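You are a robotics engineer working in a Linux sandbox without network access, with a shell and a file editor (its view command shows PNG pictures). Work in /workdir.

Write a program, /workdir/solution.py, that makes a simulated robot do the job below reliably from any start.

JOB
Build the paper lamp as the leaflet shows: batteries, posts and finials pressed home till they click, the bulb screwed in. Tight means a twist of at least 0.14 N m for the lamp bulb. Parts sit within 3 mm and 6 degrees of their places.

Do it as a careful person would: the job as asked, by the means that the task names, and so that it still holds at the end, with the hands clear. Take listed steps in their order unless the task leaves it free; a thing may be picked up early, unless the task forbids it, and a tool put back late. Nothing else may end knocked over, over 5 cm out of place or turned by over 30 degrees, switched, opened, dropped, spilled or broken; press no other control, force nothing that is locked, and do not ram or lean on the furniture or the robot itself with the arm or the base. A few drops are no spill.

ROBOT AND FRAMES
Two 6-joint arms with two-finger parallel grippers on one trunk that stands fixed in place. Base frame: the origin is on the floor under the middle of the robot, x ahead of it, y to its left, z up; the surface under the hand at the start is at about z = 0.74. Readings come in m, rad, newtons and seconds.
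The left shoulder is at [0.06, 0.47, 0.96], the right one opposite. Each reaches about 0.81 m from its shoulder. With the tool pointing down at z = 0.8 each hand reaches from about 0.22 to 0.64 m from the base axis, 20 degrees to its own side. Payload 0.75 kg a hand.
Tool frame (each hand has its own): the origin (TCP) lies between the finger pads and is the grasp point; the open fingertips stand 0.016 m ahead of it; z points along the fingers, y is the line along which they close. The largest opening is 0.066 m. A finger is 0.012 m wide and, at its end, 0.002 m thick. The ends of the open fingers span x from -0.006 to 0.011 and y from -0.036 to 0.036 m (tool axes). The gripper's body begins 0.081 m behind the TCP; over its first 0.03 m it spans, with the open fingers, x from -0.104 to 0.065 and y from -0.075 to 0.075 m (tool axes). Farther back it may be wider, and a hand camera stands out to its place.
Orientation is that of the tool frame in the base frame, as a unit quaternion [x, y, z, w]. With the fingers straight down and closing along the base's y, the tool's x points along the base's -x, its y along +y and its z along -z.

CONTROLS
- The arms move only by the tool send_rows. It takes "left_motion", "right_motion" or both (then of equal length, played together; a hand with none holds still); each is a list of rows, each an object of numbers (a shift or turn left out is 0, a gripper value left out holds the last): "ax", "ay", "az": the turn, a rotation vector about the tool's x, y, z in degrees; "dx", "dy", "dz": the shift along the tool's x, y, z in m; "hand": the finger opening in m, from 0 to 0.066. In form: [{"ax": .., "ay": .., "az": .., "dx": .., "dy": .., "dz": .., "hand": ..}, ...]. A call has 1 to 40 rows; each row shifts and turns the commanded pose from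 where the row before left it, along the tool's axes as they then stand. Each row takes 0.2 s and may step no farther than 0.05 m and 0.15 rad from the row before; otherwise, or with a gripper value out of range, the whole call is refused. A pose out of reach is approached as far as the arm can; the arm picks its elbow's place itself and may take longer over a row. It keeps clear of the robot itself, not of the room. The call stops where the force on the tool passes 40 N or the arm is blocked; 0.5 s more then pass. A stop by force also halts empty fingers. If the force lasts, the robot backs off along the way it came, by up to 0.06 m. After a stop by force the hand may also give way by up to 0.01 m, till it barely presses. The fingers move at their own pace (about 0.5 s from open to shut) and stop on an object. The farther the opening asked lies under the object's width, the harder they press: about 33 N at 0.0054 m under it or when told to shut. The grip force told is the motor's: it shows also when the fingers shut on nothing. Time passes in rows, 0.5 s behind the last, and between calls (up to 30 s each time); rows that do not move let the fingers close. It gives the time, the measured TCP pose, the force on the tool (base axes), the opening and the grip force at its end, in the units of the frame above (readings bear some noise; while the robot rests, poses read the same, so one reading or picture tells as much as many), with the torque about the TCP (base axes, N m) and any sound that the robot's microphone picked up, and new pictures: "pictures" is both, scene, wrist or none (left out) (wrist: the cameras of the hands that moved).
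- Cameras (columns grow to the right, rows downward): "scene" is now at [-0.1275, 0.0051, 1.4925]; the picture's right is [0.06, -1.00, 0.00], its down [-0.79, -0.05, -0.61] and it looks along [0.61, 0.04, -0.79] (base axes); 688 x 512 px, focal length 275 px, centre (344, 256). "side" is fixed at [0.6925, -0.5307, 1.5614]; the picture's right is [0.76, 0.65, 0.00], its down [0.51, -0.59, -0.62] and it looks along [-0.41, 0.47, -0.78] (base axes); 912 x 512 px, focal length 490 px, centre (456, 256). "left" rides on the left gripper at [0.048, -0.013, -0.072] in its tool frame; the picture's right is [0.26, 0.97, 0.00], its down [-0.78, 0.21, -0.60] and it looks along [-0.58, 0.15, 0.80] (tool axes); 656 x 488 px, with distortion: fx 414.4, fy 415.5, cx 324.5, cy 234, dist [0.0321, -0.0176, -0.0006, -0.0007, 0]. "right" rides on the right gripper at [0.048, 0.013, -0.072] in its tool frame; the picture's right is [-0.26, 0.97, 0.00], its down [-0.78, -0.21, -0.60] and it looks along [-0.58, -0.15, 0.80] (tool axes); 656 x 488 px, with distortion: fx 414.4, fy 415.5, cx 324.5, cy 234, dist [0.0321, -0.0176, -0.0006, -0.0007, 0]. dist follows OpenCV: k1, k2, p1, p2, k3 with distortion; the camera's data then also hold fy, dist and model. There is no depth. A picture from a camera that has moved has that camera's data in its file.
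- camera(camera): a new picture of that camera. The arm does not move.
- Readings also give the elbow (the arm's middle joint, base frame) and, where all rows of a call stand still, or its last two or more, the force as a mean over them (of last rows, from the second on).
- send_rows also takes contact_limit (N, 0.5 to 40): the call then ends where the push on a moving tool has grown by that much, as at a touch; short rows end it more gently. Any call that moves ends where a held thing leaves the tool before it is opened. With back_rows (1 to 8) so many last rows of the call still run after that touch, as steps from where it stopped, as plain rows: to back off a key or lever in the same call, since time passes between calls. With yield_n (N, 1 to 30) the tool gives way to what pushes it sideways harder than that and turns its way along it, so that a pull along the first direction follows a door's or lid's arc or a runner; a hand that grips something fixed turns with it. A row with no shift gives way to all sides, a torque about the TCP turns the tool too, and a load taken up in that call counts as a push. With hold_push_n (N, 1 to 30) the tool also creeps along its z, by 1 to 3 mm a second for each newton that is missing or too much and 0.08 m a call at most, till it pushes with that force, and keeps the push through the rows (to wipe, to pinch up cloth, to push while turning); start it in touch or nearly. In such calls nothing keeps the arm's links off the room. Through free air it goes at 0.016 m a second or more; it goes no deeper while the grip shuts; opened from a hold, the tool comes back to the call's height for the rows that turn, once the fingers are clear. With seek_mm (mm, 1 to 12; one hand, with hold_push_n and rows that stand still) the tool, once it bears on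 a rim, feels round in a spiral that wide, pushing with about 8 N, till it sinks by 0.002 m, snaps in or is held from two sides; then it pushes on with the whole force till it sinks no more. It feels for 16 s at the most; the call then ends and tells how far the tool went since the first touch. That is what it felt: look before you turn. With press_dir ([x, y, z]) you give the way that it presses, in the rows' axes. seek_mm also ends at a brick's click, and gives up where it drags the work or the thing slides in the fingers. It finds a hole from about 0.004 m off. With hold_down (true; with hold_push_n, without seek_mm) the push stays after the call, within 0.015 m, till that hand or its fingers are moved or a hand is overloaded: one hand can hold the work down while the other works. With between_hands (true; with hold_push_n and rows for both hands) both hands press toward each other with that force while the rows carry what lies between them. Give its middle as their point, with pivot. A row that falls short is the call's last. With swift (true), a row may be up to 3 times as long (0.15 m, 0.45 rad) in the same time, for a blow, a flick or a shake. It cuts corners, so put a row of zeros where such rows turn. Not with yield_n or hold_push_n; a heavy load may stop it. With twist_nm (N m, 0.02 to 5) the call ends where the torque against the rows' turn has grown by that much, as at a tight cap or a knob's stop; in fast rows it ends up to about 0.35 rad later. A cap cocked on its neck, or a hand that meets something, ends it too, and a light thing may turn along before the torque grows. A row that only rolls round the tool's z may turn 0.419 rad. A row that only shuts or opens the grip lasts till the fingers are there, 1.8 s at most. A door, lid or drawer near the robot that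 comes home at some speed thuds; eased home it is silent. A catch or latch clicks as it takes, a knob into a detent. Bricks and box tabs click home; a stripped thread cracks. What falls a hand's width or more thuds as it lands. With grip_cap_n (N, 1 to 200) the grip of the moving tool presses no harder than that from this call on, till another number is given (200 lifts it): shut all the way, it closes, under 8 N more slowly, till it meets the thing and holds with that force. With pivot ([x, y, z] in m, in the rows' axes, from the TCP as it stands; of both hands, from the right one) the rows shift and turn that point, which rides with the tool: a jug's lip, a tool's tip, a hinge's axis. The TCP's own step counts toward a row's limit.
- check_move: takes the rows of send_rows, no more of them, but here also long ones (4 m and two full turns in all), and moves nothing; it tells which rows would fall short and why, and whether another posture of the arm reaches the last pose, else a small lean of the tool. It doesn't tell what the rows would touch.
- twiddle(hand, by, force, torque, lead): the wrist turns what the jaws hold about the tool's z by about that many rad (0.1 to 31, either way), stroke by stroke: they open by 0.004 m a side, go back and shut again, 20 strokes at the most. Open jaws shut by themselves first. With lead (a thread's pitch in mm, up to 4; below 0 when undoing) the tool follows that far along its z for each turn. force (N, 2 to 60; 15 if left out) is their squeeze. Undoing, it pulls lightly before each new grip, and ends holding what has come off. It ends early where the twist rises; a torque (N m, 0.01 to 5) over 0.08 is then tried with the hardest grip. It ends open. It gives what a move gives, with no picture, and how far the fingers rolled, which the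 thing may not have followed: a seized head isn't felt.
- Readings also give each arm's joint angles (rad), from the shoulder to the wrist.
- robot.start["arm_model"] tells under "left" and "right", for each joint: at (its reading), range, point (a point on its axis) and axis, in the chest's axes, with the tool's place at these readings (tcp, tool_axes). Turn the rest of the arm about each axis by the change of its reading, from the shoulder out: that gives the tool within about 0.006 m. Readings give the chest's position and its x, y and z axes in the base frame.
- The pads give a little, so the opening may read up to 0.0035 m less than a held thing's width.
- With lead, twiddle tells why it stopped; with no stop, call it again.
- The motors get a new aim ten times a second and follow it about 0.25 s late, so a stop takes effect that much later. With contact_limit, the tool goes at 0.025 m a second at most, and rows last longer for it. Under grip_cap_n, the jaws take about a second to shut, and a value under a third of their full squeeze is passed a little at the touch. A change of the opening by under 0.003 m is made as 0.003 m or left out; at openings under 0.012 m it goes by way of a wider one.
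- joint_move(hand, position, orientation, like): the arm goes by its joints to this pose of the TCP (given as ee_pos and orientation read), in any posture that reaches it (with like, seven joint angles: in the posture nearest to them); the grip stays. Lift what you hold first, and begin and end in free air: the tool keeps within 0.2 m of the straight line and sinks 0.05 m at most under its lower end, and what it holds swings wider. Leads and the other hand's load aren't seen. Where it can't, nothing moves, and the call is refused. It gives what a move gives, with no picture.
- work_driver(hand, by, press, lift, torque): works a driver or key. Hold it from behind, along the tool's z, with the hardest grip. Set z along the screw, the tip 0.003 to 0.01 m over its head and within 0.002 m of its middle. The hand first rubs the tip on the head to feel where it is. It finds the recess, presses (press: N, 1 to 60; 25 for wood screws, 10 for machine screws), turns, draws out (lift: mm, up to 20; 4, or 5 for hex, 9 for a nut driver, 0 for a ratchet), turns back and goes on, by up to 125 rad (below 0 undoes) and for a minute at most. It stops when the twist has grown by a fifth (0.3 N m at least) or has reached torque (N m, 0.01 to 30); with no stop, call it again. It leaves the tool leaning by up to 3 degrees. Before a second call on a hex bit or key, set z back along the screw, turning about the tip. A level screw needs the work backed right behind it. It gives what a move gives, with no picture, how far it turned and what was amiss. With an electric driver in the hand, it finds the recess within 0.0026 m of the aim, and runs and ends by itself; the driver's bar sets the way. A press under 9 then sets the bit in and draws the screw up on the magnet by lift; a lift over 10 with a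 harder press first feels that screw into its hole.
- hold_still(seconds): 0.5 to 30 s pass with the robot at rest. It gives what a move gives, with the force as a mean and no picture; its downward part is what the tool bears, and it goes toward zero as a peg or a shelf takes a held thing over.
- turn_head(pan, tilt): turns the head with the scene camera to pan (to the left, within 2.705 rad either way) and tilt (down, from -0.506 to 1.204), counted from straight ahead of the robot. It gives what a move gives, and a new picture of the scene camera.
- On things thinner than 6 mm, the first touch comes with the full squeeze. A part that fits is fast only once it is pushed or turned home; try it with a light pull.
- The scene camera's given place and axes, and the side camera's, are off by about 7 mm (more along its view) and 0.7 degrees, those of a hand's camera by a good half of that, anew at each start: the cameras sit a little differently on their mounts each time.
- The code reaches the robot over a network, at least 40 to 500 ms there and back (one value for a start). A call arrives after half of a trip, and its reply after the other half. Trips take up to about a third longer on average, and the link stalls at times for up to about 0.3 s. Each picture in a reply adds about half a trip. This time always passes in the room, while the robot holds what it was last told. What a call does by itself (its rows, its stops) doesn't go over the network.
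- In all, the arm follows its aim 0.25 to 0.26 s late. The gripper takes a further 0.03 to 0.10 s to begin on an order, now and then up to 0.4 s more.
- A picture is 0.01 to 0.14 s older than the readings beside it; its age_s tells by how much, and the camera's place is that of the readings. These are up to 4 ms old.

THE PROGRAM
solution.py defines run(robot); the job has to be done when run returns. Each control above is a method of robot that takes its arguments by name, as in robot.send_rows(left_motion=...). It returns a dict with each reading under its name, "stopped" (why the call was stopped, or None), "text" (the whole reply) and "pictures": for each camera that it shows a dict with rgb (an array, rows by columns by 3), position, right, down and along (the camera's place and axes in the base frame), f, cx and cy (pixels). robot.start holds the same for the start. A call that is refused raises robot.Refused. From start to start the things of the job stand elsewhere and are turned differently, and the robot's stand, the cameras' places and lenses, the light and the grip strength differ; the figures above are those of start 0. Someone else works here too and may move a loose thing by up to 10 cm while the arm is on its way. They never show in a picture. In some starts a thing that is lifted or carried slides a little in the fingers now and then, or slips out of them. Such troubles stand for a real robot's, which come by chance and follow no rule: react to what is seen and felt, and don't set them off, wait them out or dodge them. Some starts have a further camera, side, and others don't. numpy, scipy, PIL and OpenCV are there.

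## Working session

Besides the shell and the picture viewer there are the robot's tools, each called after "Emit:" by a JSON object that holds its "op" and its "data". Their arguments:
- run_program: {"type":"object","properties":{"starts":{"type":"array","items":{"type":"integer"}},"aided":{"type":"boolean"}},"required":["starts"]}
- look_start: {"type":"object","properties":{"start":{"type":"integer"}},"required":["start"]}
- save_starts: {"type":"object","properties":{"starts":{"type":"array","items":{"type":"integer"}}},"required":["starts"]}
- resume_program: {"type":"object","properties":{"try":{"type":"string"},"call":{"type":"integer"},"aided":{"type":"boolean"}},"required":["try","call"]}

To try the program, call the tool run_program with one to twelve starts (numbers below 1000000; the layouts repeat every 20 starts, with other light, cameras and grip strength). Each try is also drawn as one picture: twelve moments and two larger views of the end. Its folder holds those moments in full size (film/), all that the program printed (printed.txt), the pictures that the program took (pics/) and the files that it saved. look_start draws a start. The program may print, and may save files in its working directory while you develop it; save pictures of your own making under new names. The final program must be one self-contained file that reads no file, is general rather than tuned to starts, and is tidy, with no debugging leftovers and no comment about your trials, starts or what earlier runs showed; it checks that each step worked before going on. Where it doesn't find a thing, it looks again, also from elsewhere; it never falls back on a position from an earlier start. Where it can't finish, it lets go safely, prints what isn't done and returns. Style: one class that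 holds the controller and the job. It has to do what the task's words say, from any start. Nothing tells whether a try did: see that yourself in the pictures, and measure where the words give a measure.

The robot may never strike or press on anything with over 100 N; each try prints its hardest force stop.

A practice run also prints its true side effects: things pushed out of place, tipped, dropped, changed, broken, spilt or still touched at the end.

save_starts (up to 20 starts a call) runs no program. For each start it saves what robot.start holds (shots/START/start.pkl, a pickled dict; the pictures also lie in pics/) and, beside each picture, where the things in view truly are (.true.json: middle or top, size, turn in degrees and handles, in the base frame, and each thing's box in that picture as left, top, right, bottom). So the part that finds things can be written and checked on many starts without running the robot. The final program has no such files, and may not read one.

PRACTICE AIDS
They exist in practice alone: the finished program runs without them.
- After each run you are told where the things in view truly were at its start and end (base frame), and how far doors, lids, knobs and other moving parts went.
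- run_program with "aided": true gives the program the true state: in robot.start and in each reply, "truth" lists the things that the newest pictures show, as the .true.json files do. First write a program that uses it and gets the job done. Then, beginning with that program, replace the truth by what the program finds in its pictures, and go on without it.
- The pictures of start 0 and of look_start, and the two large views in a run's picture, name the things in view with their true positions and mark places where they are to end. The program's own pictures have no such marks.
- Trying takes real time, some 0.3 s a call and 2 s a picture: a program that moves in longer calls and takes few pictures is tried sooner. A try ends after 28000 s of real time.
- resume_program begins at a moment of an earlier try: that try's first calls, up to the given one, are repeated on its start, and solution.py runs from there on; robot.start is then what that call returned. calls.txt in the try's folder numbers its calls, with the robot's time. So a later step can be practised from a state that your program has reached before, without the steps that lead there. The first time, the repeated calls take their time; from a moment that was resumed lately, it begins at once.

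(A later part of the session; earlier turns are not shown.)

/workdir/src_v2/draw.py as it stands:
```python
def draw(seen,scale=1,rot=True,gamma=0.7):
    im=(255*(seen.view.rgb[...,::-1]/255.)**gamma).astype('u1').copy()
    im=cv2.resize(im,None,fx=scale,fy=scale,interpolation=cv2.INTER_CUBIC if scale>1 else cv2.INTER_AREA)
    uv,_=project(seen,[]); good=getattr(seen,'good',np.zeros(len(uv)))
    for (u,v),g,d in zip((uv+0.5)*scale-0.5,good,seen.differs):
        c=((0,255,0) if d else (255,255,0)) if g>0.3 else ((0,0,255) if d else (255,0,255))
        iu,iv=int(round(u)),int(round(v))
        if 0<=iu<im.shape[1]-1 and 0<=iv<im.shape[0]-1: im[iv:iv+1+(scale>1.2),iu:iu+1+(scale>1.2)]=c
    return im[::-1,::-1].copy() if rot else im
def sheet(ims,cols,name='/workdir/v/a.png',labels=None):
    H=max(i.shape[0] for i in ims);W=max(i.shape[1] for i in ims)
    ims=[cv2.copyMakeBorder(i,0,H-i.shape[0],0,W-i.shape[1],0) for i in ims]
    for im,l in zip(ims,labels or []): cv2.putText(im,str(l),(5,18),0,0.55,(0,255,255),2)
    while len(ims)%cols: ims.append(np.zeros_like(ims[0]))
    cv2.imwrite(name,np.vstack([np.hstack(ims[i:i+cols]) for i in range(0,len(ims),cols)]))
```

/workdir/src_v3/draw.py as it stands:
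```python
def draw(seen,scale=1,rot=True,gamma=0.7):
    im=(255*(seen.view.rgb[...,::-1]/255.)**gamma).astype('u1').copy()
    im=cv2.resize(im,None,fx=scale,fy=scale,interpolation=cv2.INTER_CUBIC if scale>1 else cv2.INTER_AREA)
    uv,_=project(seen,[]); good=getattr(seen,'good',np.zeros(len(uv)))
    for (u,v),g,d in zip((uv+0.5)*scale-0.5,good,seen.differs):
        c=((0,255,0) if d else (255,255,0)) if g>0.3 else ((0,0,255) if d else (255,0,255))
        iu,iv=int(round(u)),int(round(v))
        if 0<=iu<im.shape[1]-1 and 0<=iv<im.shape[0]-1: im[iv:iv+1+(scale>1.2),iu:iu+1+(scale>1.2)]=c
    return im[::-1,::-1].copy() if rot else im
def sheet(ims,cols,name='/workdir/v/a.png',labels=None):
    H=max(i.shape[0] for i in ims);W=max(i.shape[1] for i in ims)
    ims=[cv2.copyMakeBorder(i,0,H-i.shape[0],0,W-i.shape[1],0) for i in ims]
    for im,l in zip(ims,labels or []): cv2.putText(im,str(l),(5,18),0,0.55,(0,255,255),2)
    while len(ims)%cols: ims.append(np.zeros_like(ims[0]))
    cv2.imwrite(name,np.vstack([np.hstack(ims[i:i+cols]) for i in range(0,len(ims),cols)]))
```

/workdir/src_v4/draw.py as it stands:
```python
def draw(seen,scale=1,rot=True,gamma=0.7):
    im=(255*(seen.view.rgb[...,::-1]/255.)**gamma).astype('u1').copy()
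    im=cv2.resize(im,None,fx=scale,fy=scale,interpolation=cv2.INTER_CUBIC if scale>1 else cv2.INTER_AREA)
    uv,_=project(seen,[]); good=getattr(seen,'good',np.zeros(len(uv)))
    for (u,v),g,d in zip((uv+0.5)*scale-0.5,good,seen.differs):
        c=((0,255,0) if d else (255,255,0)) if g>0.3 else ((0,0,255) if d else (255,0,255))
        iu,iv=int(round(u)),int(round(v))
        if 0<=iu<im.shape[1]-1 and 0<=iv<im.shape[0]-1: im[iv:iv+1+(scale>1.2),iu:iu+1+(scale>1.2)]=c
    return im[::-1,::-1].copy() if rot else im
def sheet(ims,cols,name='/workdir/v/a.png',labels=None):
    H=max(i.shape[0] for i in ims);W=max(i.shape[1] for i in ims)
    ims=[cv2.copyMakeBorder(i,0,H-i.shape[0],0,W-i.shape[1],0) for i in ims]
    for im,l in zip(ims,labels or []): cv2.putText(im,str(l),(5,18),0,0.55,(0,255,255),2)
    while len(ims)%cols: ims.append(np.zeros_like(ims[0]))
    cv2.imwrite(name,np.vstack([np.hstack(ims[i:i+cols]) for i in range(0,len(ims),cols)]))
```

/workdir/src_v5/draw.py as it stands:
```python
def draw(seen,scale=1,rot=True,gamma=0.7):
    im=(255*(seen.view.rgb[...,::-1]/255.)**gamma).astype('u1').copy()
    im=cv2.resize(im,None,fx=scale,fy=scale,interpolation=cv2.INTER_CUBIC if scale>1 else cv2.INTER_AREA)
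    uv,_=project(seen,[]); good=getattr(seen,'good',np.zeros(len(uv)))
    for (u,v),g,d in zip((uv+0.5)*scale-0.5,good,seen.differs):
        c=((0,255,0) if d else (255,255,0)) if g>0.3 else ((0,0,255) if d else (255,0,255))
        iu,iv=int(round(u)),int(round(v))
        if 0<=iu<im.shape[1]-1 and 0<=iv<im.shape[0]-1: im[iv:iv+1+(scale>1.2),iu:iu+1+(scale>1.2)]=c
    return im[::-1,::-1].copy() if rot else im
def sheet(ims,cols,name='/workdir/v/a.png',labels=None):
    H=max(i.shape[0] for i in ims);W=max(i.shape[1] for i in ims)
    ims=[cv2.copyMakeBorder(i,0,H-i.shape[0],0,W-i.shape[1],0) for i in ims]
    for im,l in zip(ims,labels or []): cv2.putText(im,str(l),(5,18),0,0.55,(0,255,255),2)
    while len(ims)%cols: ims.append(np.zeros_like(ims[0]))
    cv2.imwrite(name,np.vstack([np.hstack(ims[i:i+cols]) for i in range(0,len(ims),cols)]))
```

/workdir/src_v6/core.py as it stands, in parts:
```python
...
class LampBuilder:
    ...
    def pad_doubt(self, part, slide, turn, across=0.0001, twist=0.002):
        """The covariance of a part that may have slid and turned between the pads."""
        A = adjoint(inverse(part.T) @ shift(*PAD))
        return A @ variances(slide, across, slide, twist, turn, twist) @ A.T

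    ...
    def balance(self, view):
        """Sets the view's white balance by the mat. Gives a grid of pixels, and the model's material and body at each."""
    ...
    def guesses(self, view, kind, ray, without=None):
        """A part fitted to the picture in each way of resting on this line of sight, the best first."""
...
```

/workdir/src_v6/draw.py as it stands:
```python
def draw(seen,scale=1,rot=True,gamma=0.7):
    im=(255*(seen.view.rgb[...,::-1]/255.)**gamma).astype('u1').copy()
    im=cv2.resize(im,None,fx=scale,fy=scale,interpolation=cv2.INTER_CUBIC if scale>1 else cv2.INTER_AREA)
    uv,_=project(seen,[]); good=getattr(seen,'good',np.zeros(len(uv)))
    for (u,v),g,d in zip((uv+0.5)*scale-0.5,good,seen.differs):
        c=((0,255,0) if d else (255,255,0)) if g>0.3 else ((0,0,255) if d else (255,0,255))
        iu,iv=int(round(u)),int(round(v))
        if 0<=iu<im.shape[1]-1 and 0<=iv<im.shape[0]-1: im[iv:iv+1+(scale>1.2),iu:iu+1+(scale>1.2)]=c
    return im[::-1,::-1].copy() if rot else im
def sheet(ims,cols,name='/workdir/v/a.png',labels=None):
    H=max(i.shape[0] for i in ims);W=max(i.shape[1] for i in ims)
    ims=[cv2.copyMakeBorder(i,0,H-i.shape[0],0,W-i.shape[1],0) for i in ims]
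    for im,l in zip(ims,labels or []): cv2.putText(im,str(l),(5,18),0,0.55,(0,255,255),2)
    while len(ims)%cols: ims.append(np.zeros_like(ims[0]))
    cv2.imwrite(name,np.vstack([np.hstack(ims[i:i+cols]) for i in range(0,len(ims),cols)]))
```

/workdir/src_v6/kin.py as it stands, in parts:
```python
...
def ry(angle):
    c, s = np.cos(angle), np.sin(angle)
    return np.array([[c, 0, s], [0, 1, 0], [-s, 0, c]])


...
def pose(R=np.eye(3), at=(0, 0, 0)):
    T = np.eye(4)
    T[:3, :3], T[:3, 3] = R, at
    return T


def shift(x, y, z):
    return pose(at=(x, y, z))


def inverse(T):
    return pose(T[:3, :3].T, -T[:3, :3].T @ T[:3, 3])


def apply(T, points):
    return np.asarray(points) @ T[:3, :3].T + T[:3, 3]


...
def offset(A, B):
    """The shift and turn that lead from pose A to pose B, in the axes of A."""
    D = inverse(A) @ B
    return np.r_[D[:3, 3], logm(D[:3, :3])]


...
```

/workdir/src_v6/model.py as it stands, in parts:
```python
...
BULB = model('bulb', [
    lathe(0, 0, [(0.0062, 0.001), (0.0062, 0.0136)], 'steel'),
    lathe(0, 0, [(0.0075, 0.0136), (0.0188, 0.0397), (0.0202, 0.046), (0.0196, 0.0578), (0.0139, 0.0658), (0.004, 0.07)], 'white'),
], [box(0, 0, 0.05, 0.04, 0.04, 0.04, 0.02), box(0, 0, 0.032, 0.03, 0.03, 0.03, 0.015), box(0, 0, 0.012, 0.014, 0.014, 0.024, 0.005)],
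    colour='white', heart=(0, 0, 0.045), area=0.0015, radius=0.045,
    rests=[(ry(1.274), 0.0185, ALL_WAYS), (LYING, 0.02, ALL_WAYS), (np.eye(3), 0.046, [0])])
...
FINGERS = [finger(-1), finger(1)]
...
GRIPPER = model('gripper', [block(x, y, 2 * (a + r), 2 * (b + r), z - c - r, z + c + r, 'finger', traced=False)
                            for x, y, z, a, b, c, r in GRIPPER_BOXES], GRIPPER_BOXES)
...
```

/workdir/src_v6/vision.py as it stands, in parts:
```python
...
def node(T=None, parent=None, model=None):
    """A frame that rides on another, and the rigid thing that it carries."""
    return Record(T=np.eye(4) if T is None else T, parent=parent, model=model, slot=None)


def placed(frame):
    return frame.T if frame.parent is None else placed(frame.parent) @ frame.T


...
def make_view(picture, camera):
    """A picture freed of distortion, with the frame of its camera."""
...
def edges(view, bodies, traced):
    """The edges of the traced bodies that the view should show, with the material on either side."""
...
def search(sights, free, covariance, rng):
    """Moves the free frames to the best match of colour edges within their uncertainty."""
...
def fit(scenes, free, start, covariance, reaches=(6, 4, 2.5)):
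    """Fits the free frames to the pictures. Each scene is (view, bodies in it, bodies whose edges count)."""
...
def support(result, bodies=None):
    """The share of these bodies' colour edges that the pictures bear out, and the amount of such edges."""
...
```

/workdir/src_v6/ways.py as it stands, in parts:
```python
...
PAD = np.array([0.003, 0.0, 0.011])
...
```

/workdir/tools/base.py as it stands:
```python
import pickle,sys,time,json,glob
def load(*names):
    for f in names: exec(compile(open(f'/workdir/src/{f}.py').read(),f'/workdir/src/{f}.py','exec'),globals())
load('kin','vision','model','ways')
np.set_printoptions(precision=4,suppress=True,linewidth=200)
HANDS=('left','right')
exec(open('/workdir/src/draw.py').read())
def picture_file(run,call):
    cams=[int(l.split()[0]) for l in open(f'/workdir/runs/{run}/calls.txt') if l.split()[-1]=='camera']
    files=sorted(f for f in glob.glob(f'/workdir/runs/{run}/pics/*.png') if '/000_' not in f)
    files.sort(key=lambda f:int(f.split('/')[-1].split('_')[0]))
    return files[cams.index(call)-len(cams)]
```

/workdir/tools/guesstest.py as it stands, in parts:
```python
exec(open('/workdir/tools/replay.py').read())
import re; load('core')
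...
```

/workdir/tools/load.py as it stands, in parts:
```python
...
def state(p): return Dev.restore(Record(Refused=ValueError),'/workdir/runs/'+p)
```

View /workdir/v/a.png

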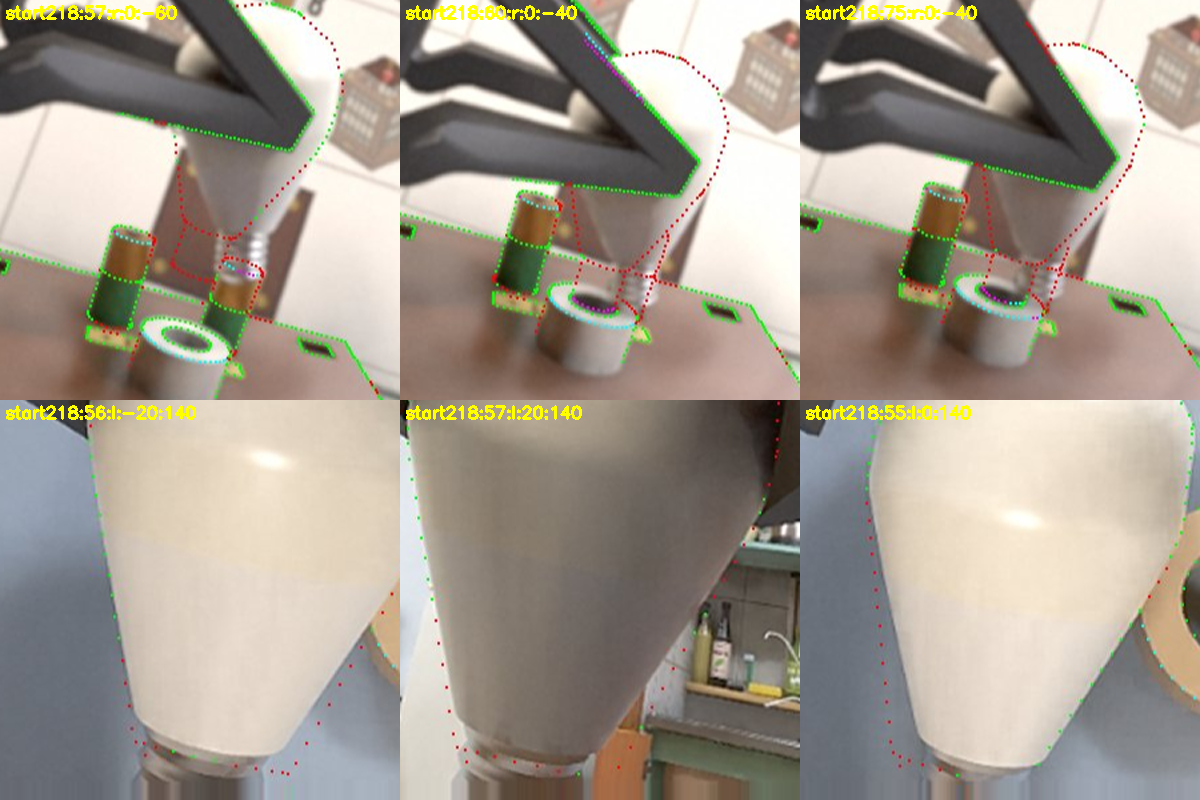

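```bash
cd /workdir && cat tools/load.py; ls runs/022_start218/pics | head -8; ls runs/022_start218/pics | wc -l; cat runs/022_start218/pics/$(ls runs/022_start218/pics | grep json | sed -n 20p); ls runs/022_start218/state*; cat src/vision.py
```

```text
# exec this, then b=state('015_start101/state_82.pkl')
import os,sys
os.makedirs('/tmp/st',exist_ok=True); os.chdir('/tmp/st')
exec(compile(open('/workdir/solution.py').read(),'/workdir/solution.py','exec'))
def state(p): return Dev.restore(Record(Refused=ValueError),'/workdir/runs/'+p)
000_left.json
000_left.png
000_right.json
000_right.png
000_scene.json
000_scene.png
000_side.json
000_side.png
1014
{"position": [0.4936, -0.1484, 0.9995], "right": [-0.9294, -0.3267, -0.1717], "down": [-0.3688, 0.8011, 0.4713], "along": [-0.0165, 0.5014, -0.8651], "f": 414.4, "cx": 324.5, "cy": 234.0, "fy": 415.5, "dist": [0.0321, -0.0176, -0.0006, -0.0007, 0], "model": "radial", "age_s": 0.037}runs/022_start218/state_1022.pkl
runs/022_start218/state_1034.pkl
runs/022_start218/state_1060.pkl
runs/022_start218/state_1064.pkl
runs/022_start218/state_1083.pkl
runs/022_start218/state_1111.pkl
runs/022_start218/state_1122.pkl
runs/022_start218/state_1142.pkl
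runs/022_start218/state_1153.pkl
runs/022_start218/state_1177.pkl
runs/022_start218/state_128.pkl
runs/022_start218/state_141.pkl
runs/022_start218/state_151.pkl
runs/022_start218/state_160.pkl
runs/022_start218/state_188.pkl
runs/022_start218/state_199.pkl
runs/022_start218/state_283.pkl
runs/022_start218/state_355.pkl
runs/022_start218/state_365.pkl
runs/022_start218/state_375.pkl
runs/022_start218/state_397.pkl
runs/022_start218/state_512.pkl
runs/022_start218/state_523.pkl
runs/022_start218/state_556.pkl
runs/022_start218/state_567.pkl
runs/022_start218/state_594.pkl
runs/022_start218/state_605.pkl
runs/022_start218/state_647.pkl
runs/022_start218/state_65.pkl
runs/022_start218/state_660.pkl
runs/022_start218/state_692.pkl
runs/022_start218/state_704.pkl
runs/022_start218/state_726.pkl
runs/022_start218/state_74.pkl
runs/022_start218/state_777.pkl
runs/022_start218/state_789.pkl
runs/022_start218/state_82.pkl
runs/022_start218/state_839.pkl
runs/022_start218/state_851.pkl
runs/022_start218/state_899.pkl
runs/022_start218/state_912.pkl
runs/022_start218/state_94.pkl
runs/022_start218/state_946.pkl
runs/022_start218/state_958.pkl
runs/022_start218/state_982.pkl
runs/022_start218/state_994.pkl


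# ---------------------------------------------------------------- solid models and their edges in pictures

# Each material's colour beside the mat's (log red/blue, log green excess, log brightness), and how far it strays.
MATERIALS = {
    'any': ((0.43, 0.01, -0.2), (0.4, 0.1, 0.6)),
    'mat': ((0.0, 0.0, 0.0), (0.06, 0.02, 0.3)),
    'table': ((0.25, 0.06, 0.23), (0.08, 0.05, 0.28)),
    'wood': ((0.74, -0.07, -0.66), (0.26, 0.03, 0.35)),
    'pine': ((0.77, 0.05, -0.55), (0.17, 0.03, 0.38)),
    'hole': ((0.95, -0.08, -1.75), (0.35, 0.07, 0.6)),
    'white': ((0.34, 0.02, 0.3), (0.08, 0.018, 0.3)),
    'paper': ((0.52, 0.04, -0.15), (0.12, 0.03, 0.45)),
    'brass': ((1.15, 0.28, -0.55), (0.45, 0.12, 0.45)),
    'label': ((0.93, 0.2, -0.08), (0.17, 0.06, 0.22)),
    'green': ((-0.03, 0.52, -0.5), (0.13, 0.15, 0.3)),
    'copper': ((1.0, 0.1, -0.5), (0.38, 0.08, 0.45)),
    'steel': ((0.3, 0.01, -0.45), (0.12, 0.03, 0.5)),
    'finger': ((0.29, 0.0, -1.2), (0.12, 0.03, 0.38)),
}
MATERIAL = {name: i for i, name in enumerate(MATERIALS)}
COLOUR, SPREAD = (np.array(part) for part in zip(*MATERIALS.values()))


def loft(rings, material, traced=True, spacing=0.00213):
    """A convex solid through a stack of like polygons, with sample points along its edges."""
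    rings = np.asarray(rings, float)
    k, n = rings.shape[:2]
    ahead = np.roll(rings, -1, 1)
    normals = np.cross(ahead[1:] - rings[:-1], rings[1:] - ahead[:-1]).reshape(-1, 3)
    anchors = ((rings[:-1] + rings[1:] + ahead[:-1] + ahead[1:]) / 4).reshape(-1, 3)
    caps = [np.cross(rings[j] - rings[j].mean(0), ahead[j] - rings[j].mean(0)).sum(0) for j in (0, -1)]
    normals, anchors = np.vstack([normals, caps]), np.vstack([anchors, rings[[0, -1]].mean(1)])
    normals *= np.sign(((anchors - rings.mean((0, 1))) * normals).sum(1))[:, None]
    normals /= np.linalg.norm(normals, axis=1)[:, None]
    planes = np.c_[normals, -(normals * anchors).sum(1)]
    sides = np.arange((k - 1) * n).reshape(k - 1, n)
    stack = np.vstack([np.full(n, sides.size), sides, np.full(n, sides.size + 1)])
    first = np.r_[np.roll(sides, 1, 1).ravel(), stack[:-1].ravel()]
    second = np.r_[sides.ravel(), stack[1:].ravel()]
    start = np.vstack([rings[:-1].reshape(-1, 3), rings.reshape(-1, 3)])
    span = np.vstack([rings[1:].reshape(-1, 3), ahead.reshape(-1, 3)]) - start
    length = np.linalg.norm(span, axis=1)
    count = np.ceil(length / spacing).astype(int) * traced
    edge = np.repeat(np.arange(len(count)), count)
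    part = (np.arange(len(edge)) - (np.cumsum(count) - count)[edge] + 0.5) / count[edge]
    return Record(planes=planes, corners=rings.reshape(-1, 3), material=MATERIAL[material],
                  points=start[edge] + part[:, None] * span[edge], steps=span[edge] / count[edge, None],
                  faces=np.stack([planes[first[edge]], planes[second[edge]]], 1))


def rectangle(x0, x1, y0, y1, z):
    return [(x0, y0, z), (x1, y0, z), (x1, y1, z), (x0, y1, z)]


def block(x, y, sx, sy, z0, z1, material, **options):
    return loft([rectangle(x - sx / 2, x + sx / 2, y - sy / 2, y + sy / 2, z) for z in (z0, z1)], material, **options)


def lathe(x, y, profile, material, sides=24, **options):
    """A convex solid of revolution from (radius, height) pairs."""
    turn = np.arange(sides) * 2 * np.pi / sides
    grow = 2 / (1 + np.cos(np.pi / sides))
    return loft([np.c_[x + grow * r * np.cos(turn), y + grow * r * np.sin(turn), np.full(sides, z)]
                 for r, z in profile], material, **options)


def shape(solids):
    faces = np.concatenate([s.faces for s in solids])
    return Record(solids=solids, points=np.concatenate([s.points for s in solids]), faces=faces,
                  steps=np.concatenate([s.steps for s in solids]),
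                  crease=(faces[:, 0, :3] * faces[:, 1, :3]).sum(1) < 0.8)


def node(T=None, parent=None, model=None):
    """A frame that rides on another, and the rigid thing that it carries."""
    return Record(T=np.eye(4) if T is None else T, parent=parent, model=model, slot=None)


def placed(frame):
    return frame.T if frame.parent is None else placed(frame.parent) @ frame.T


def among(thing, things):
    return any(thing is other for other in things)


def rides_on(frame, carrier):
    return frame is not None and (frame is carrier or rides_on(frame.parent, carrier))


def make_view(picture, camera):
    """A picture freed of distortion, with the frame of its camera."""
    rgb = picture['rgb'].astype(np.float32)
    K = np.array([[picture['f'], 0, picture['cx']], [0, picture.get('fy', picture['f']), picture['cy']], [0, 0, 1]])
    K[:2, 2] -= 0.5
    if 'dist' in picture:
        maps = cv2.initUndistortRectifyMap(K, np.asarray(picture['dist'], float), None, K, rgb.shape[1::-1], cv2.CV_32FC1)
        rgb = cv2.remap(rgb, *maps, cv2.INTER_CUBIC, borderMode=cv2.BORDER_REPLICATE).clip(0, 255)
    r, g, b = np.log(cv2.GaussianBlur(rgb, (0, 0), 0.9) + 6).transpose(2, 0, 1)
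    return Record(rgb=rgb, tone=np.dstack([r - b, g - (r + b) / 2, (r + g + b) / 3]), camera=camera,
                  f=K.diagonal()[:2].copy(), centre=K[:2, 2], size=np.array(rgb.shape[1::-1]))


def pixels(view, points):
    """Pixel places of points that are given in the camera's frame."""
    return points[..., :2] / np.maximum(points[..., 2:], 1e-4) * view.f + view.centre


def cast(view, bodies, uv):
    """Depth, material, face normal and body number of what the model shows at these pixels."""
    rays = np.c_[(uv - view.centre) / view.f, np.ones(len(uv))]
    depth, material = np.full(len(uv), 9.0), np.zeros(len(uv), int)
    normal, owner = np.zeros((len(uv), 3)), np.full(len(uv), -1)
    to_camera = inverse(placed(view.camera))
    u, v = uv[:, 0].copy(), uv[:, 1].copy()
    for number, body in enumerate(bodies):
        T = to_camera @ placed(body)
        for solid in body.model.solids:
            corners = apply(T, solid.corners)
            if corners[:, 2].max() < 0.005:
                continue
            if corners[:, 2].min() < 0.005:
                near = np.arange(len(uv))
            else:
                outline = pixels(view, corners)
                low, high = outline.min(0), outline.max(0)
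                if (high < 0).any() or (low > view.size).any():
                    continue
                near = np.flatnonzero((u >= low[0]) & (u <= high[0]) & (v >= low[1]) & (v <= high[1]))
            if not len(near):
                continue
            n = solid.planes[:, :3] @ T[:3, :3].T
            slope = rays[near] @ n.T
            reach = (n @ T[:3, 3] - solid.planes[:, 3]) / np.where(np.abs(slope) < 1e-12, 1e-12, slope)
            entries = np.where(slope < 0, reach, -9.0)
            face = entries.argmax(1)
            entry = entries[np.arange(len(near)), face]
            hit = (entry < np.where(slope < 0, 9.0, reach).min(1)) & (entry > 0) & (entry < depth[near])
            near = near[hit]
            depth[near], material[near], normal[near], owner[near] = entry[hit], solid.material, n[face[hit]], number
    return depth, material, normal, owner


def edges(view, bodies, traced):
    """The edges of the traced bodies that the view should show, with the material on either side."""
    to_camera = inverse(placed(view.camera))
    found = [[np.zeros((0, *size), kind) for size, kind in (((), int), ((3,), float), ((3,), float), ((2,), float), ((2,), float))]]
    for number, body in enumerate(bodies):
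        if not among(body, traced):
            continue
        T, model = to_camera @ placed(body), body.model
        front = model.faces @ np.r_[inverse(T)[:3, 3], 1] > 0
        index = np.flatnonzero((front[:, 0] != front[:, 1]) | (front[:, 0] & model.crease))
        points = apply(T, model.points[index])
        uv = pixels(view, points)
        along = pixels(view, points + model.steps[index] @ T[:3, :3].T) - uv
        keep = (points[:, 2] > 0.02) & (uv > 5).all(1) & (uv < view.size - 6).all(1) & (np.hypot(*along.T) > 0.25)
        found.append([a[keep] for a in (np.full(len(index), number), model.points[index], points, uv, along)])
    body, local, points, uv, along = (np.concatenate(part) for part in zip(*found))
    length = np.hypot(*along.T)
    normal = np.c_[-along[:, 1], along[:, 0]] / length[:, None]
    shifts = (0, 1.5, -1.5, 3.5, -3.5)
    depth, material, face, owner = (a.reshape(len(shifts), len(uv), *a.shape[1:]) for a in
                                    cast(view, bodies, np.vstack([uv + s * normal for s in shifts])))
    z = points[:, 2]
    bend = (face[1] * face[2]).sum(1) < 0.75
    differs = material[1] != material[2]
    hidden = (owner[1:] != body) & (depth[1:] < z - 0.012)
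    keep = (depth[0] > z - 0.0008) & ~hidden.any(0) & (differs | bend | (np.abs(depth[1] - depth[2]) > 0.008))
    keep &= (owner[1] == body) | (owner[2] == body)
    wide = (material[3] == material[1]) & (material[4] == material[2])
    weight = np.minimum(length / 4, 1.0) * np.where(differs, 1.0, 0.4) * np.where(wide, 1.0, 0.5)
    gap = COLOUR[material[1]] - COLOUR[material[2]]
    probe = gap / (SPREAD[material[1]] ** 2 + SPREAD[material[2]] ** 2)
    probe /= np.maximum((probe * gap).sum(1), 1e-9)[:, None]
    blind = (material[1:3] == MATERIAL['any']).any(0)
    return Record(view=view, bodies=bodies, body=body[keep], local=local[keep], normal=normal[keep],
                  weight=weight[keep], probe=probe[keep], differs=differs[keep], blind=blind[keep])


def project(seen, free):
    """Where the edge points fall in the picture, and how they move with each free frame."""
    view = seen.view
    world = np.zeros((len(seen.body), 3))
    for number in np.unique(seen.body):
        world[seen.body == number] = apply(placed(seen.bodies[number]), seen.local[seen.body == number])
    C = placed(view.camera)
    points = apply(inverse(C), world)
    z = np.maximum(points[:, 2], 1e-3)
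    lens = (C[:3, :2].T[None] - (points[:, :2] / z[:, None])[:, :, None] * C[:3, 2]) * (view.f / z[:, None])[:, :, None]
    J = np.zeros((len(z), 2, 6 * len(free)))
    for k, frame in enumerate(free):
        sign = np.array([rides_on(b, frame) for b in seen.bodies], float)[seen.body] - rides_on(view.camera, frame)
        F = placed(frame)
        J[:, :, 6 * k:6 * k + 3] = lens @ F[:3, :3]
        J[:, :, 6 * k + 3:6 * k + 6] = np.cross((world - F[:3, 3])[:, None], lens) @ F[:3, :3]
        J[:, :, 6 * k:6 * k + 6] *= sign[:, None, None]
    return pixels(view, points), J


def sample(image, uv):
    """The image at any array of pixel places."""
    flat = uv.reshape(-1, 2).astype(np.float32)
    rows = np.pad(flat, ((0, -len(flat) % 1024), (0, 0))).reshape(-1, 1024, 2)
    if not len(flat):
        return np.zeros(uv.shape[:-1] + image.shape[2:], np.float32)
    values = cv2.remap(image, rows, None, cv2.INTER_LINEAR, borderMode=cv2.BORDER_REPLICATE)
    return values.reshape(-1, *image.shape[2:])[:len(flat)].reshape(uv.shape[:-1] + image.shape[2:])


def contrast(tone, uv, seen, pick, reach):
    """How much of the expected change of colour is there across the picked edges at these places, up to 1."""
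    change = sample(tone, uv + reach * seen.normal[pick]) - sample(tone, uv - reach * seen.normal[pick])
    expected = (change * seen.probe[pick]).sum(-1)
    return np.clip(np.where(seen.blind[pick], 0.7 * np.abs(expected).clip(0, 0.8), expected), -0.3, 0.8) / 0.8


def match(seen, uv, reach):
    """For each edge point the offsets along its normal of the three best edges nearby, and their merit."""
    t = np.arange(-reach - 2.5, reach + 2.6, 0.5)
    line = uv[:, None] + t[None, :, None] * seen.normal[:, None]
    side = np.c_[seen.normal[:, 1], -seen.normal[:, 0]][:, None] * 1.2
    rgb = sum(sample(seen.view.rgb, line + k * side) for k in (-1, 0, 1)) / 3
    tone = sample(seen.view.tone, line)
    slope = np.linalg.norm(rgb[:, 3:] + rgb[:, 2:-1] - rgb[:, 1:-2] - rgb[:, :-3], axis=2)
    slope = (slope[:, 1:] + slope[:, :-1])[:, 2:-2] / 4
    level = rgb[:, 4:-4].mean(2)
    agree = ((tone[:, 8:] - tone[:, :-8]) * seen.probe[:, None]).sum(2)
    merit = np.clip((slope - 2.5) / (0.1 * level + 5), 0, 1)
    merit *= np.where(seen.differs[:, None], np.clip((agree - 0.08) / 0.35, 0.6 * seen.blind[:, None], 1), 0.8)
    before, here, after = slope[:, :-2], slope[:, 1:-1], slope[:, 2:]
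    merit = merit[:, 1:-1] * ((here > before) & (here >= after))
    merit *= np.sqrt(np.minimum(here / (0.6 * (here * (merit > 0)).max(1, keepdims=True) + 1e-6), 1))
    place = t[5:-5] + 0.25 * (before - after) / np.minimum(before - 2 * here + after, -1e-6)
    best = np.argsort(-merit, 1)[:, :3]
    return np.take_along_axis(np.where(merit > 0, place, 0), best, 1), np.take_along_axis(merit, best, 1)


def search(sights, free, covariance, rng):
    """Moves the free frames to the best match of colour edges within their uncertainty."""
    parts = []
    for seen in sights:
        pick = np.flatnonzero(seen.differs)
        uv, J = project(seen, free)
        pick = pick[np.abs(J[pick]).sum((1, 2)) > 0]
        if len(pick):
            pick = rng.choice(pick, min(len(pick), 350), replace=False, p=seen.weight[pick] / seen.weight[pick].sum())
            parts.append((seen, pick, uv[pick], J[pick]))
    if not parts:
        return
    root = np.linalg.cholesky(covariance)
    moves = np.concatenate([J @ root for *_, J in parts])
    strength, axes = np.linalg.eigh(np.einsum('nia,nib->ab', moves, moves) / len(moves))
    size = np.sqrt(np.maximum(strength, 1e-9))
    best, width = np.zeros((1, len(size))), np.ones(len(size)) * 1.3
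    for blur in (9.0, 5.0, 3.0, 2.0, 1.5):
        if blur > 2 and size.max() < 0.8 * blur:
            continue
        trials = np.vstack([best, best[rng.integers(len(best), size=500)] + rng.normal(size=(500, len(size))) * width])
        score = -0.003 * (trials ** 2).sum(1)
        for seen, pick, uv, J in parts:
            tone = cv2.GaussianBlur(seen.view.tone, (0, 0), blur / 2)
            places = uv + (trials @ (J @ root @ axes).reshape(-1, len(size)).T).reshape(len(trials), -1, 2)
            score += contrast(tone, places, seen, pick, blur).sum(1) / len(moves)
        best, width = trials[np.argsort(-score)[:6]], np.minimum(0.6 * blur / size, 0.5)
    step = root @ axes @ best[0]
    for k, frame in enumerate(free):
        frame.T = frame.T @ nudge(step[6 * k:6 * k + 6])


def fit(scenes, free, start, covariance, reaches=(6, 4, 2.5)):
    """Fits the free frames to the pictures. Each scene is (view, bodies in it, bodies whose edges count)."""
    prior = np.linalg.inv(covariance)
    for turn, reach in enumerate(reaches):
        if turn != 1:
            sights = [edges(*scene) for scene in scenes]
        rows, places, merits, weights = [], [], [], []
        for seen in sights:
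            uv, J = project(seen, free)
            place, merit = match(seen, uv, reach)
            rows.append(np.einsum('ni,nia->na', seen.normal, J))
            places.append(place), merits.append(merit), weights.append(seen.weight)
        A, place, merit, weight = (np.concatenate(part) for part in (rows, places, merits, weights))
        drift = np.concatenate([offset(T, frame.T) for T, frame in zip(start, free)])
        step, every = np.zeros(len(drift)), np.arange(len(A))
        for scale in np.geomspace(reach * 0.6, max(reach * 0.25, 0.7), 8):
            error = place - (A @ step)[:, None]
            trust = merit / (1 + (error / scale) ** 2) ** 2
            choice = trust.argmax(1)
            w = weight * trust[every, choice] * 0.25
            information = (A.T * w) @ A + prior
            step = np.linalg.solve(information, (A.T * w) @ place[every, choice] - prior @ drift)
        for k, frame in enumerate(free):
            frame.T = frame.T @ nudge(step[6 * k:6 * k + 6])
    miss = place[every, choice] - A @ step
    good = merit[every, choice] * (np.abs(miss) < 1.3)
    for seen, part in zip(sights, np.split(np.c_[miss, good], np.cumsum([len(s.body) for s in sights])[:-1])):
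        seen.miss, seen.good = part.T
    return Record(sights=sights, covariance=np.linalg.inv(information))


def support(result, bodies=None):
    """The share of these bodies' colour edges that the pictures bear out, and the amount of such edges."""
    total = found = 0.0
    for seen in result.sights:
        chosen = np.array([bodies is None or among(body, bodies) for body in seen.bodies])[seen.body]
        weight = seen.weight * chosen * seen.differs
        total, found = total + weight.sum(), found + weight @ seen.good
    return found / max(total, 1e-9), total


def unlikeness(view, uv):
    """How badly the colour at these pixels suits each material."""
    strays = (sample(view.tone, uv)[..., None, :] - view.balance - COLOUR) / SPREAD
    return (strays ** 2).sum(-1) / 2 + np.log(SPREAD).sum(1)


def surround(view, bodies, spot, radius):
    """The pixels round a spot, with what the model shows there so far."""
    middle = apply(inverse(placed(view.camera)), spot)
    steps = np.linspace(-1, 1, 56) * radius / middle[2] * view.f[0] * np.linalg.norm(middle) / middle[2]
    uv = pixels(view, middle) + np.stack(np.meshgrid(steps, steps), -1).reshape(-1, 2)
    depth, material, _, _ = cast(view, bodies, uv)
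    depth[(uv < 0).any(1) | (uv > view.size - 1).any(1)] = 0
    cost = unlikeness(view, uv)
    cost = np.minimum(cost - cost.min(1, keepdims=True), 4) / 4
    return Record(view=view, uv=uv, depth=depth, cost=cost, plain=cost[np.arange(len(uv)), material])


def explains(patch, body):
    """How many pixels of a patch a further body explains, less those against it; how many show it; how many could."""
    depth, material, _, owner = cast(patch.view, [body], patch.uv)
    shown = np.flatnonzero(depth < patch.depth)
    return (patch.plain[shown] - patch.cost[shown, material[shown]]).sum(), len(shown), (owner == 0).sum()


def climb(merit, x, steps):
    """The best place near x by a search along the axes with shrinking steps."""
    best = merit(x)
    for scale in (1, 1, 1, 0.5, 0.5, 0.25):
        for step in np.diag(steps * scale)[steps > 0]:
            best, x = max([(best, x)] + [(merit(y), y) for y in (x + step, x - step)], key=lambda pair: pair[0])
    return x
```

```bash
cd /workdir && ls runs/022_start218/pics | sed -n '9,16p;1000,1014p' | tr '\n' ' '; cat tools/zoom.py | head -20; head -5 runs/022_start218/calls.txt
```

```text
001_scene.json 001_scene.png 009_left.json 009_left.png 012_left.json 012_left.png 014_left.json 014_left.png 989_left.png 990_right.json 990_right.png 992_left.json 992_left.png 993_right.json 993_right.png 995_left.json 995_left.png 996_right.json 996_right.png 998_left.json 998_left.png 999_right.json 999_right.png exec(open('/workdir/tools/base.py').read())
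# zoom on the focus part: args run:shot:hand:kindname[:index]
run_items=sys.argv[3:]; S=float(sys.argv[2]); ims=[];labs=[]
for a in run_items:
    run,shot,h,name=a.split(':')[:4]; L=[e for e in pickle.load(open(f'/workdir/runs/{run}/log.pkl','rb')) if e.get('shot')==int(shot)][0]
    v=[v for v in L['views'] if v['h'][0]==h][0]
    tools=[T for n,T in v['bodies'] if n=='gripper']
    T=min([T for n,T in v['bodies'] if n==name],key=lambda T:min(np.linalg.norm(apply(T,globals()[name.upper()].heart)-G[:3,3]) for G in tools))
    z=float(a.split(':')[4]) if len(a.split(':'))>4 else 0.005
    p=apply(inverse(v['C']),apply(T,(0,0,z))); uv=p[:2]/p[2]*415+[324,233.5]
    im=cv2.imread(f"/workdir/runs/{run}/see{int(shot):03d}_{v['h']}.jpg")[::-1,::-1].copy(); r=int(1.5*S*1e-3*415/p[2])
    c=cv2.resize(cv2.getRectSubPix(im,(r,r),tuple(map(float,1.5*uv))),(380,380),interpolation=cv2.INTER_CUBIC)
    up=v['C'][2,:2]; 
    ims.append(c[::-1,::-1].copy() if up[1]>0 else c); labs.append(a[9:]+f' {p[2]:.2f}')
sheet(ims,int(sys.argv[1]),labels=labs)
1 0.1 s camera
2 4.2 s send_rows
3 5.0 s joint_move
4 6.7 s send_rows
5 7.5 s joint_move
```

```bash
cd /workdir && cat > tools/replay.py <<'EOF'
# exec; world(run,shot) -> views, bodies
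exec(open('/workdir/tools/load.py').read())
import json,glob,re
from PIL import Image
LOGS={}
def picture(run,call,h):
    p=f'/workdir/runs/{run}/pics/{call:03d}_{h}'; d=json.load(open(p+'.json')); d['rgb']=np.array(Image.open(p+'.png').convert('RGB')); return d
def world(run,shot):
    if run not in LOGS: LOGS[run]={e['shot']:e for e in pickle.load(open(f'/workdir/runs/{run}/log.pkl','rb')) if 'shot' in e}
    L=LOGS[run][shot]; bodies=[]; k=0
    for n,T in L['views'][0]['bodies']:
        if n=='finger': m=FINGERS[k%2]; k+=1
        else: m=globals()[n.upper()]
        bodies.append(node(T.copy(),None,m))
    tools=[b for b in bodies if b.model is GRIPPER]; views=[]
    for v in L['views']:
        view=make_view(picture(run,v['call'],v['h']),node(v['C'])); view.h=v['h']; view.tool=tools[v['h']=='right']; view.bodies=[b for b in bodies if b is not view.tool]; views.append(view)
    return views,bodies,tools
def nearest(bodies,tools,kind):
    return min(((b,t) for b in bodies if b.model is kind for t in tools),key=lambda bt:np.linalg.norm(apply(bt[0].T,kind.heart)-apply(bt[1].T,PAD)))
def hold(part,tool): part.T,part.parent=inverse(tool.T)@part.T,tool
def lines(run): return open(f'/workdir/runs/{run}/dev.txt').read().split('\n')
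EOF
cat > /tmp/t1.py <<'EOF'
exec(open('/workdir/tools/replay.py').read())
rng=np.random.default_rng(0); pd=lambda *a:LampBuilder.pad_doubt(None,*a); pad=shift(*PAD)
for shot in (56,57,58,60,70,85,100,109,110):
    views,bodies,tools=world('022_start218',shot); part,tool=nearest(bodies,tools,BULB); hold(part,tool); T0=part.T
    scenes=[(v,v.bodies,[part]) for v in views]; out=[]
    for turn in (0,0.12,-0.12,0.25,-0.25,0.4,-0.4):
        part.T=T0; doubt=pd(part,0.004,0.08); T=part.T=pad@pose(ry(turn))@inverse(pad)@T0
        search([edges(*s) for s in scenes],[part],doubt,rng); sh,am=support(fit(scenes,[part],[T],doubt),[part])
        out.append(f'{turn}: {sh:.2f}/{am:.0f} {offset(T0@inverse(T0)@pad,part.T@inverse(T0)@pad)[[0,2,4]].round(3)}')
    print(shot,' | '.join(out))
EOF
python3 /tmp/t1.py
```

```text
Traceback (most recent call last):
  File "/tmp/t1.py", line 4, in <module>
    views,bodies,tools=world('022_start218',shot); part,tool=nearest(bodies,tools,BULB); hold(part,tool); T0=part.T
                       ~~~~~^^^^^^^^^^^^^^^^^^^^^
  File "<string>", line 17, in world
  File "<string>", line 7, in picture
FileNotFoundError: [Errno 2] No such file or directory: '/workdir/runs/022_start218/pics/199_left.json'
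```

```bash
cd /workdir && ls runs/022_start218/pics | grep png | sort -n | sed -n '50,75p' | tr '\n' ' '; sed -n 190,207p runs/022_start218/calls.txt | tr '\n' ';'; cat tools/base.py
```

```text
142_right.png 145_left.png 146_right.png 151_left.png 152_right.png 157_right.png 159_right.png 167_right.png 172_right.png 178_right.png 181_right.png 183_right.png 188_right.png 194_left.png 195_right.png 197_left.png 198_right.png 200_left.png 201_right.png 203_left.png 204_right.png 207_left.png 208_right.png 212_left.png 213_right.png 217_left.png 190 300.4 s joint_move;191 304.8 s send_rows;192 304.8 s camera;193 306.5 s send_rows;194 306.5 s camera;195 307.9 s send_rows;196 309.1 s send_rows;197 310.4 s send_rows;198 312.0 s send_rows;199 312.0 s camera;200 320.9 s send_rows;201 327.5 s send_rows;202 328.3 s joint_move;203 329.0 s send_rows;204 333.1 s send_rows;205 333.2 s camera;206 333.3 s camera;207 335.9 s send_rows;import pickle,sys,time,json,glob
def load(*names):
    for f in names: exec(compile(open(f'/workdir/src/{f}.py').read(),f'/workdir/src/{f}.py','exec'),globals())
load('kin','vision','model','ways')
np.set_printoptions(precision=4,suppress=True,linewidth=200)
HANDS=('left','right')
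exec(open('/workdir/src/draw.py').read())
def picture_file(run,call):
    cams=[int(l.split()[0]) for l in open(f'/workdir/runs/{run}/calls.txt') if l.split()[-1]=='camera']
    files=sorted(f for f in glob.glob(f'/workdir/runs/{run}/pics/*.png') if '/000_' not in f)
    files.sort(key=lambda f:int(f.split('/')[-1].split('_')[0]))
    return files[cams.index(call)-len(cams)]
```

```bash
cd /workdir && python3 - <<'EOF'
s=open('tools/replay.py').read()
s=s.replace("""    p=f'/workdir/runs/{run}/pics/{call:03d}_{h}'; d=""","""    if run not in FILES:
        cams=[int(l.split()[0]) for l in open(f'/workdir/runs/{run}/calls.txt') if l.split()[-1]=='camera']
        files=sorted((f[:-4] for f in glob.glob(f'/workdir/runs/{run}/pics/*.png') if '/000_' not in f),key=lambda f:int(f.split('/')[-1].split('_')[0]))
        FILES[run]=dict(zip(cams[::-1],files[::-1]))
    p=FILES[run][call]; assert p.endswith(h); d=""").replace("LOGS={}","LOGS={}; FILES={}")
open('tools/replay.py','w').write(s)
EOF
python3 /tmp/t1.py
```

```text
56 0: 0.55/90 [-0.    -0.    -0.079] | 0.12: 0.41/105 [ 0.    -0.     0.095] | -0.12: 0.62/86 [ 0.    -0.001 -0.115] | 0.25: 0.35/104 [ 0.    -0.001  0.227] | -0.25: 0.60/90 [ 0.    -0.001 -0.183] | 0.4: 0.43/108 [ 0.001 -0.     0.447] | -0.4: 0.50/94 [-0.001 -0.001 -0.464]
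57 0: 0.28/166 [-0.     0.     0.023] | 0.12: 0.29/186 [-0.     0.001  0.145] | -0.12: 0.40/165 [-0.   -0.   -0.12] | 0.25: 0.28/183 [0.    0.001 0.218] | -0.25: 0.40/165 [-0.001 -0.    -0.166] | 0.4: 0.29/183 [0.001 0.001 0.325] | -0.4: 0.31/168 [-0.002 -0.001 -0.499]
58 0: 0.16/127 [ 0.009 -0.009  0.034] | 0.12: 0.26/132 [ 0.009 -0.008  0.218] | -0.12: 0.09/122 [ 0.011 -0.01  -0.098] | 0.25: 0.26/183 [ 0.    -0.     0.243] | -0.25: 0.15/121 [ 0.013  0.003 -0.273] | 0.4: 0.23/183 [0.    0.    0.296] | -0.4: 0.22/132 [ 0.011  0.002 -0.469]
60 0: 0.12/99 [ 0.013 -0.003  0.012] | 0.12: 0.14/109 [ 0.014 -0.002  0.117] | -0.12: 0.14/112 [ 0.009 -0.007 -0.071] | 0.25: 0.26/177 [ 0.    -0.     0.287] | -0.25: 0.20/130 [ 0.009  0.002 -0.263] | 0.4: 0.22/180 [-0.001  0.001  0.375] | -0.4: 0.24/134 [ 0.008  0.001 -0.441]
70 0: 0.22/130 [ 0.008  0.004 -0.014] | 0.12: 0.17/132 [ 0.008 -0.007  0.138] | -0.12: 0.18/129 [ 0.008  0.003 -0.097] | 0.25: 0.30/176 [0.001 0.    0.248] | -0.25: 0.19/129 [ 0.009  0.004 -0.253] | 0.4: 0.27/179 [0.    0.001 0.329] | -0.4: 0.19/127 [ 0.01   0.002 -0.374]
85 0: 0.15/153 [-0.001  0.004  0.014] | 0.12: 0.19/156 [-0.001  0.006  0.132] | -0.12: 0.17/159 [-0.001  0.002 -0.112] | 0.25: 0.13/172 [-0.     0.004  0.295] | -0.25: 0.14/168 [-0.008  0.006 -0.305] | 0.4: 0.13/172 [-0.     0.005  0.439] | -0.4: 0.18/157 [-0.     0.009 -0.373]
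100 0: 0.15/145 [ 0.004  0.01  -0.003] | 0.12: 0.13/139 [0.004 0.011 0.104] | -0.12: 0.29/162 [-0.002  0.    -0.182] | 0.25: 0.08/146 [0.003 0.008 0.24 ] | -0.25: 0.19/148 [ 0.001  0.012 -0.295] | 0.4: 0.14/163 [0.003 0.01  0.416] | -0.4: 0.22/151 [ 0.     0.    -0.323]
109 0: 0.45/173 [0.    0.    0.005] | 0.12: 0.44/172 [-0.     0.     0.013] | -0.12: 0.39/178 [ 0.     0.    -0.117] | 0.25: 0.39/173 [-0.     0.001  0.065] | -0.25: 0.36/177 [ 0.001 -0.    -0.129] | 0.4: 0.28/171 [0.    0.002 0.318] | -0.4: 0.31/198 [-0.    -0.001 -0.341]
110 0: 0.45/165 [ 0.    -0.    -0.004] | 0.12: 0.45/165 [-0.    0.    0.03] | -0.12: 0.42/165 [ 0.    -0.    -0.025] | 0.25: 0.28/170 [-0.     0.002  0.245] | -0.25: 0.31/166 [ 0.    -0.    -0.126] | 0.4: 0.20/167 [-0.001  0.003  0.387] | -0.4: 0.35/198 [-0.    -0.001 -0.427]
```

```bash
cd /workdir && cat >> tools/replay.py <<'EOF'
def builder(run,shot,checkpoint):
    """state restored, with all bodies at their logged poses"""
    b=state(f'{run}/state_{checkpoint}.pkl'); b.note=lambda *a:None
    views,bodies,tools=world(run,shot)
    b.bodies=lambda:bodies; b.base=bodies[2]
    for v in views: v.arm=Record(tool=v.tool)
    return b,views,bodies,tools
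def shots(run,pattern):
    """(checkpoint, shot, line, last TAKE/STEP line)"""
    ck=ctx=None; k=0
    for l in lines(run):
        if 'CHECKPOINT' in l: ck=l.split()[3]
        if ' TAKE ' in l or ' STEP ' in l: ctx=l; k=0
        if '] see ' in l and re.search(pattern,l): yield Record(ck=ck,shot=int(l.split()[3]),line=l,ctx=ctx,k=k); k+=1
EOF
cat > /tmp/t2.py <<'EOF'
exec(open('/workdir/tools/replay.py').read())
for run in sorted(r.split('/')[-1] for r in glob.glob('/workdir/runs/02[02]_*')):
    for s in shots(run,' bulb '):
        if s.ctx and 'TAKE bulb' in s.ctx and s.k==0:
            b,views,bodies,tools=builder(run,s.shot,s.ck); part=[p for p in bodies if p.model is BULB][0]; v=views[0]
            b.balance(v)
            if v.balance is None: print(run,'nobalance'); continue
            g=b.guesses(v,BULB,apply(part.T,BULB.heart)-placed(v.camera)[:3,3],part)
            print(run,s.shot,'now %.2f'%part.T[2,2],re.search(r'bulb (\S+)',s.line)[1],' | '.join(f'{x.T[2,2]:.2f} m{x.merit:.0f} s{x.share:.2f}' for x in g[:3]),flush=True)
EOF
python3 /tmp/t2.py
```

```text
020_start140 44 now 0.30 0.89/77 0.30 m636 s0.89 | 0.01 m517 s0.60 | -0.00 m223 s0.04
020_start145 79 now 1.00 0.84/103 1.00 m1224 s0.84 | 0.29 m514 s0.19 | -0.00 m444 s0.16
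020_start147 44 now 0.32 0.82/116 0.31 m559 s0.82 | -0.00 m364 s0.41 | 0.00 m315 s0.14
020_start148 51 now 0.29 0.88/81 0.27 m186 s0.00 | 0.00 m182 s0.00 | -0.00 m103 s0.00
020_start148 56 now 0.31 0.85/69 0.30 m740 s0.82 | -0.00 m713 s0.79 | 0.29 m336 s0.08
020_start149 51 now 0.30 0.61/80 0.30 m689 s0.63 | 0.00 m633 s0.52 | -0.00 m356 s0.11
020_start151 52 now -0.01 0.63/116 0.00 m428 s0.65 | 0.28 m315 s0.00 | 0.00 m212 s0.00
020_start151 57 now 0.25 0.75/78 0.30 m775 s0.82 | 0.00 m661 s0.62 | 0.29 m323 s0.08
020_start153 54 now 0.31 0.63/76 0.30 m684 s0.63 | 0.00 m638 s0.53 | 0.00 m348 s0.08
020_start153 57 now 0.31 0.97/111 0.30 m796 s0.97 | -0.01 m519 s0.45 | -0.00 m276 s0.08
020_start158 56 now 0.31 0.81/79 0.30 m790 s0.79 | 0.00 m710 s0.66 | 0.29 m349 s0.09
020_start172 44 now 0.31 0.94/113 0.31 m810 s0.95 | 0.00 m542 s0.45 | 0.29 m371 s0.14
020_start174 63 now 0.04 0.63/81 0.30 m771 s0.77 | 0.00 m702 s0.64 | -0.00 m381 s0.07
020_start174 68 now 0.32 0.92/75 0.29 m530 s0.85 | 0.00 m480 s0.71 | 0.01 m204 s0.00
020_start197 73 now 0.30 0.89/90 0.31 m646 s0.84 | 0.00 m463 s0.39 | -0.00 m283 s0.09
022_start203 59 now 0.31 0.92/111 0.31 m794 s0.91 | 0.01 m524 s0.38 | -0.01 m294 s0.09
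022_start206 43 now 0.31 0.75/100 0.30 m696 s0.78 | 0.00 m471 s0.34 | 0.00 m345 s0.11
022_start208 56 now 0.30 0.59/110 0.29 m638 s0.59 | 0.01 m593 s0.47 | 0.29 m341 s0.10
022_start208 61 now 0.30 0.82/71 0.30 m742 s0.84 | -0.00 m703 s0.79 | 0.29 m338 s0.07
022_start209 55 now 0.31 0.58/98 0.30 m683 s0.56 | 0.01 m632 s0.46 | 0.00 m374 s0.10
022_start210 51 now 0.31 0.67/72 0.30 m722 s0.64 | -0.00 m693 s0.60 | 0.00 m361 s0.09
022_start211 69 now 0.27 0.66/106 0.31 m494 s0.62 | 0.02 m420 s0.46 | 0.29 m309 s0.12
022_start211 74 now 0.31 0.83/80 0.30 m739 s0.80 | -0.00 m638 s0.62 | 0.29 m311 s0.06
022_start212 42 now 0.30 0.95/78 0.29 m895 s0.95 | -0.00 m811 s0.79 | 0.30 m391 s0.11
022_start214 53 now 0.02 0.60/101 0.28 m716 s0.68 | 0.01 m686 s0.62 | 0.00 m395 s0.13
022_start214 59 now 0.30 0.79/81 0.30 m787 s0.74 | -0.00 m748 s0.69 | 0.29 m361 s0.09
022_start216 54 now 0.32 0.84/110 0.32 m747 s0.85 | -0.00 m509 s0.40 | -0.00 m282 s0.08
022_start217 50 now 0.30 0.89/94 0.30 m664 s0.88 | 0.01 m493 s0.43 | 0.01 m349 s0.11
022_start218 54 now 0.01 0.73/76 0.30 m789 s0.84 | -0.00 m725 s0.74 | 0.30 m346 s0.09
022_start218 106 now 0.30 0.86/79 0.29 m604 s0.77 | 0.00 m542 s0.64 | 0.29 m259 s0.09
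```

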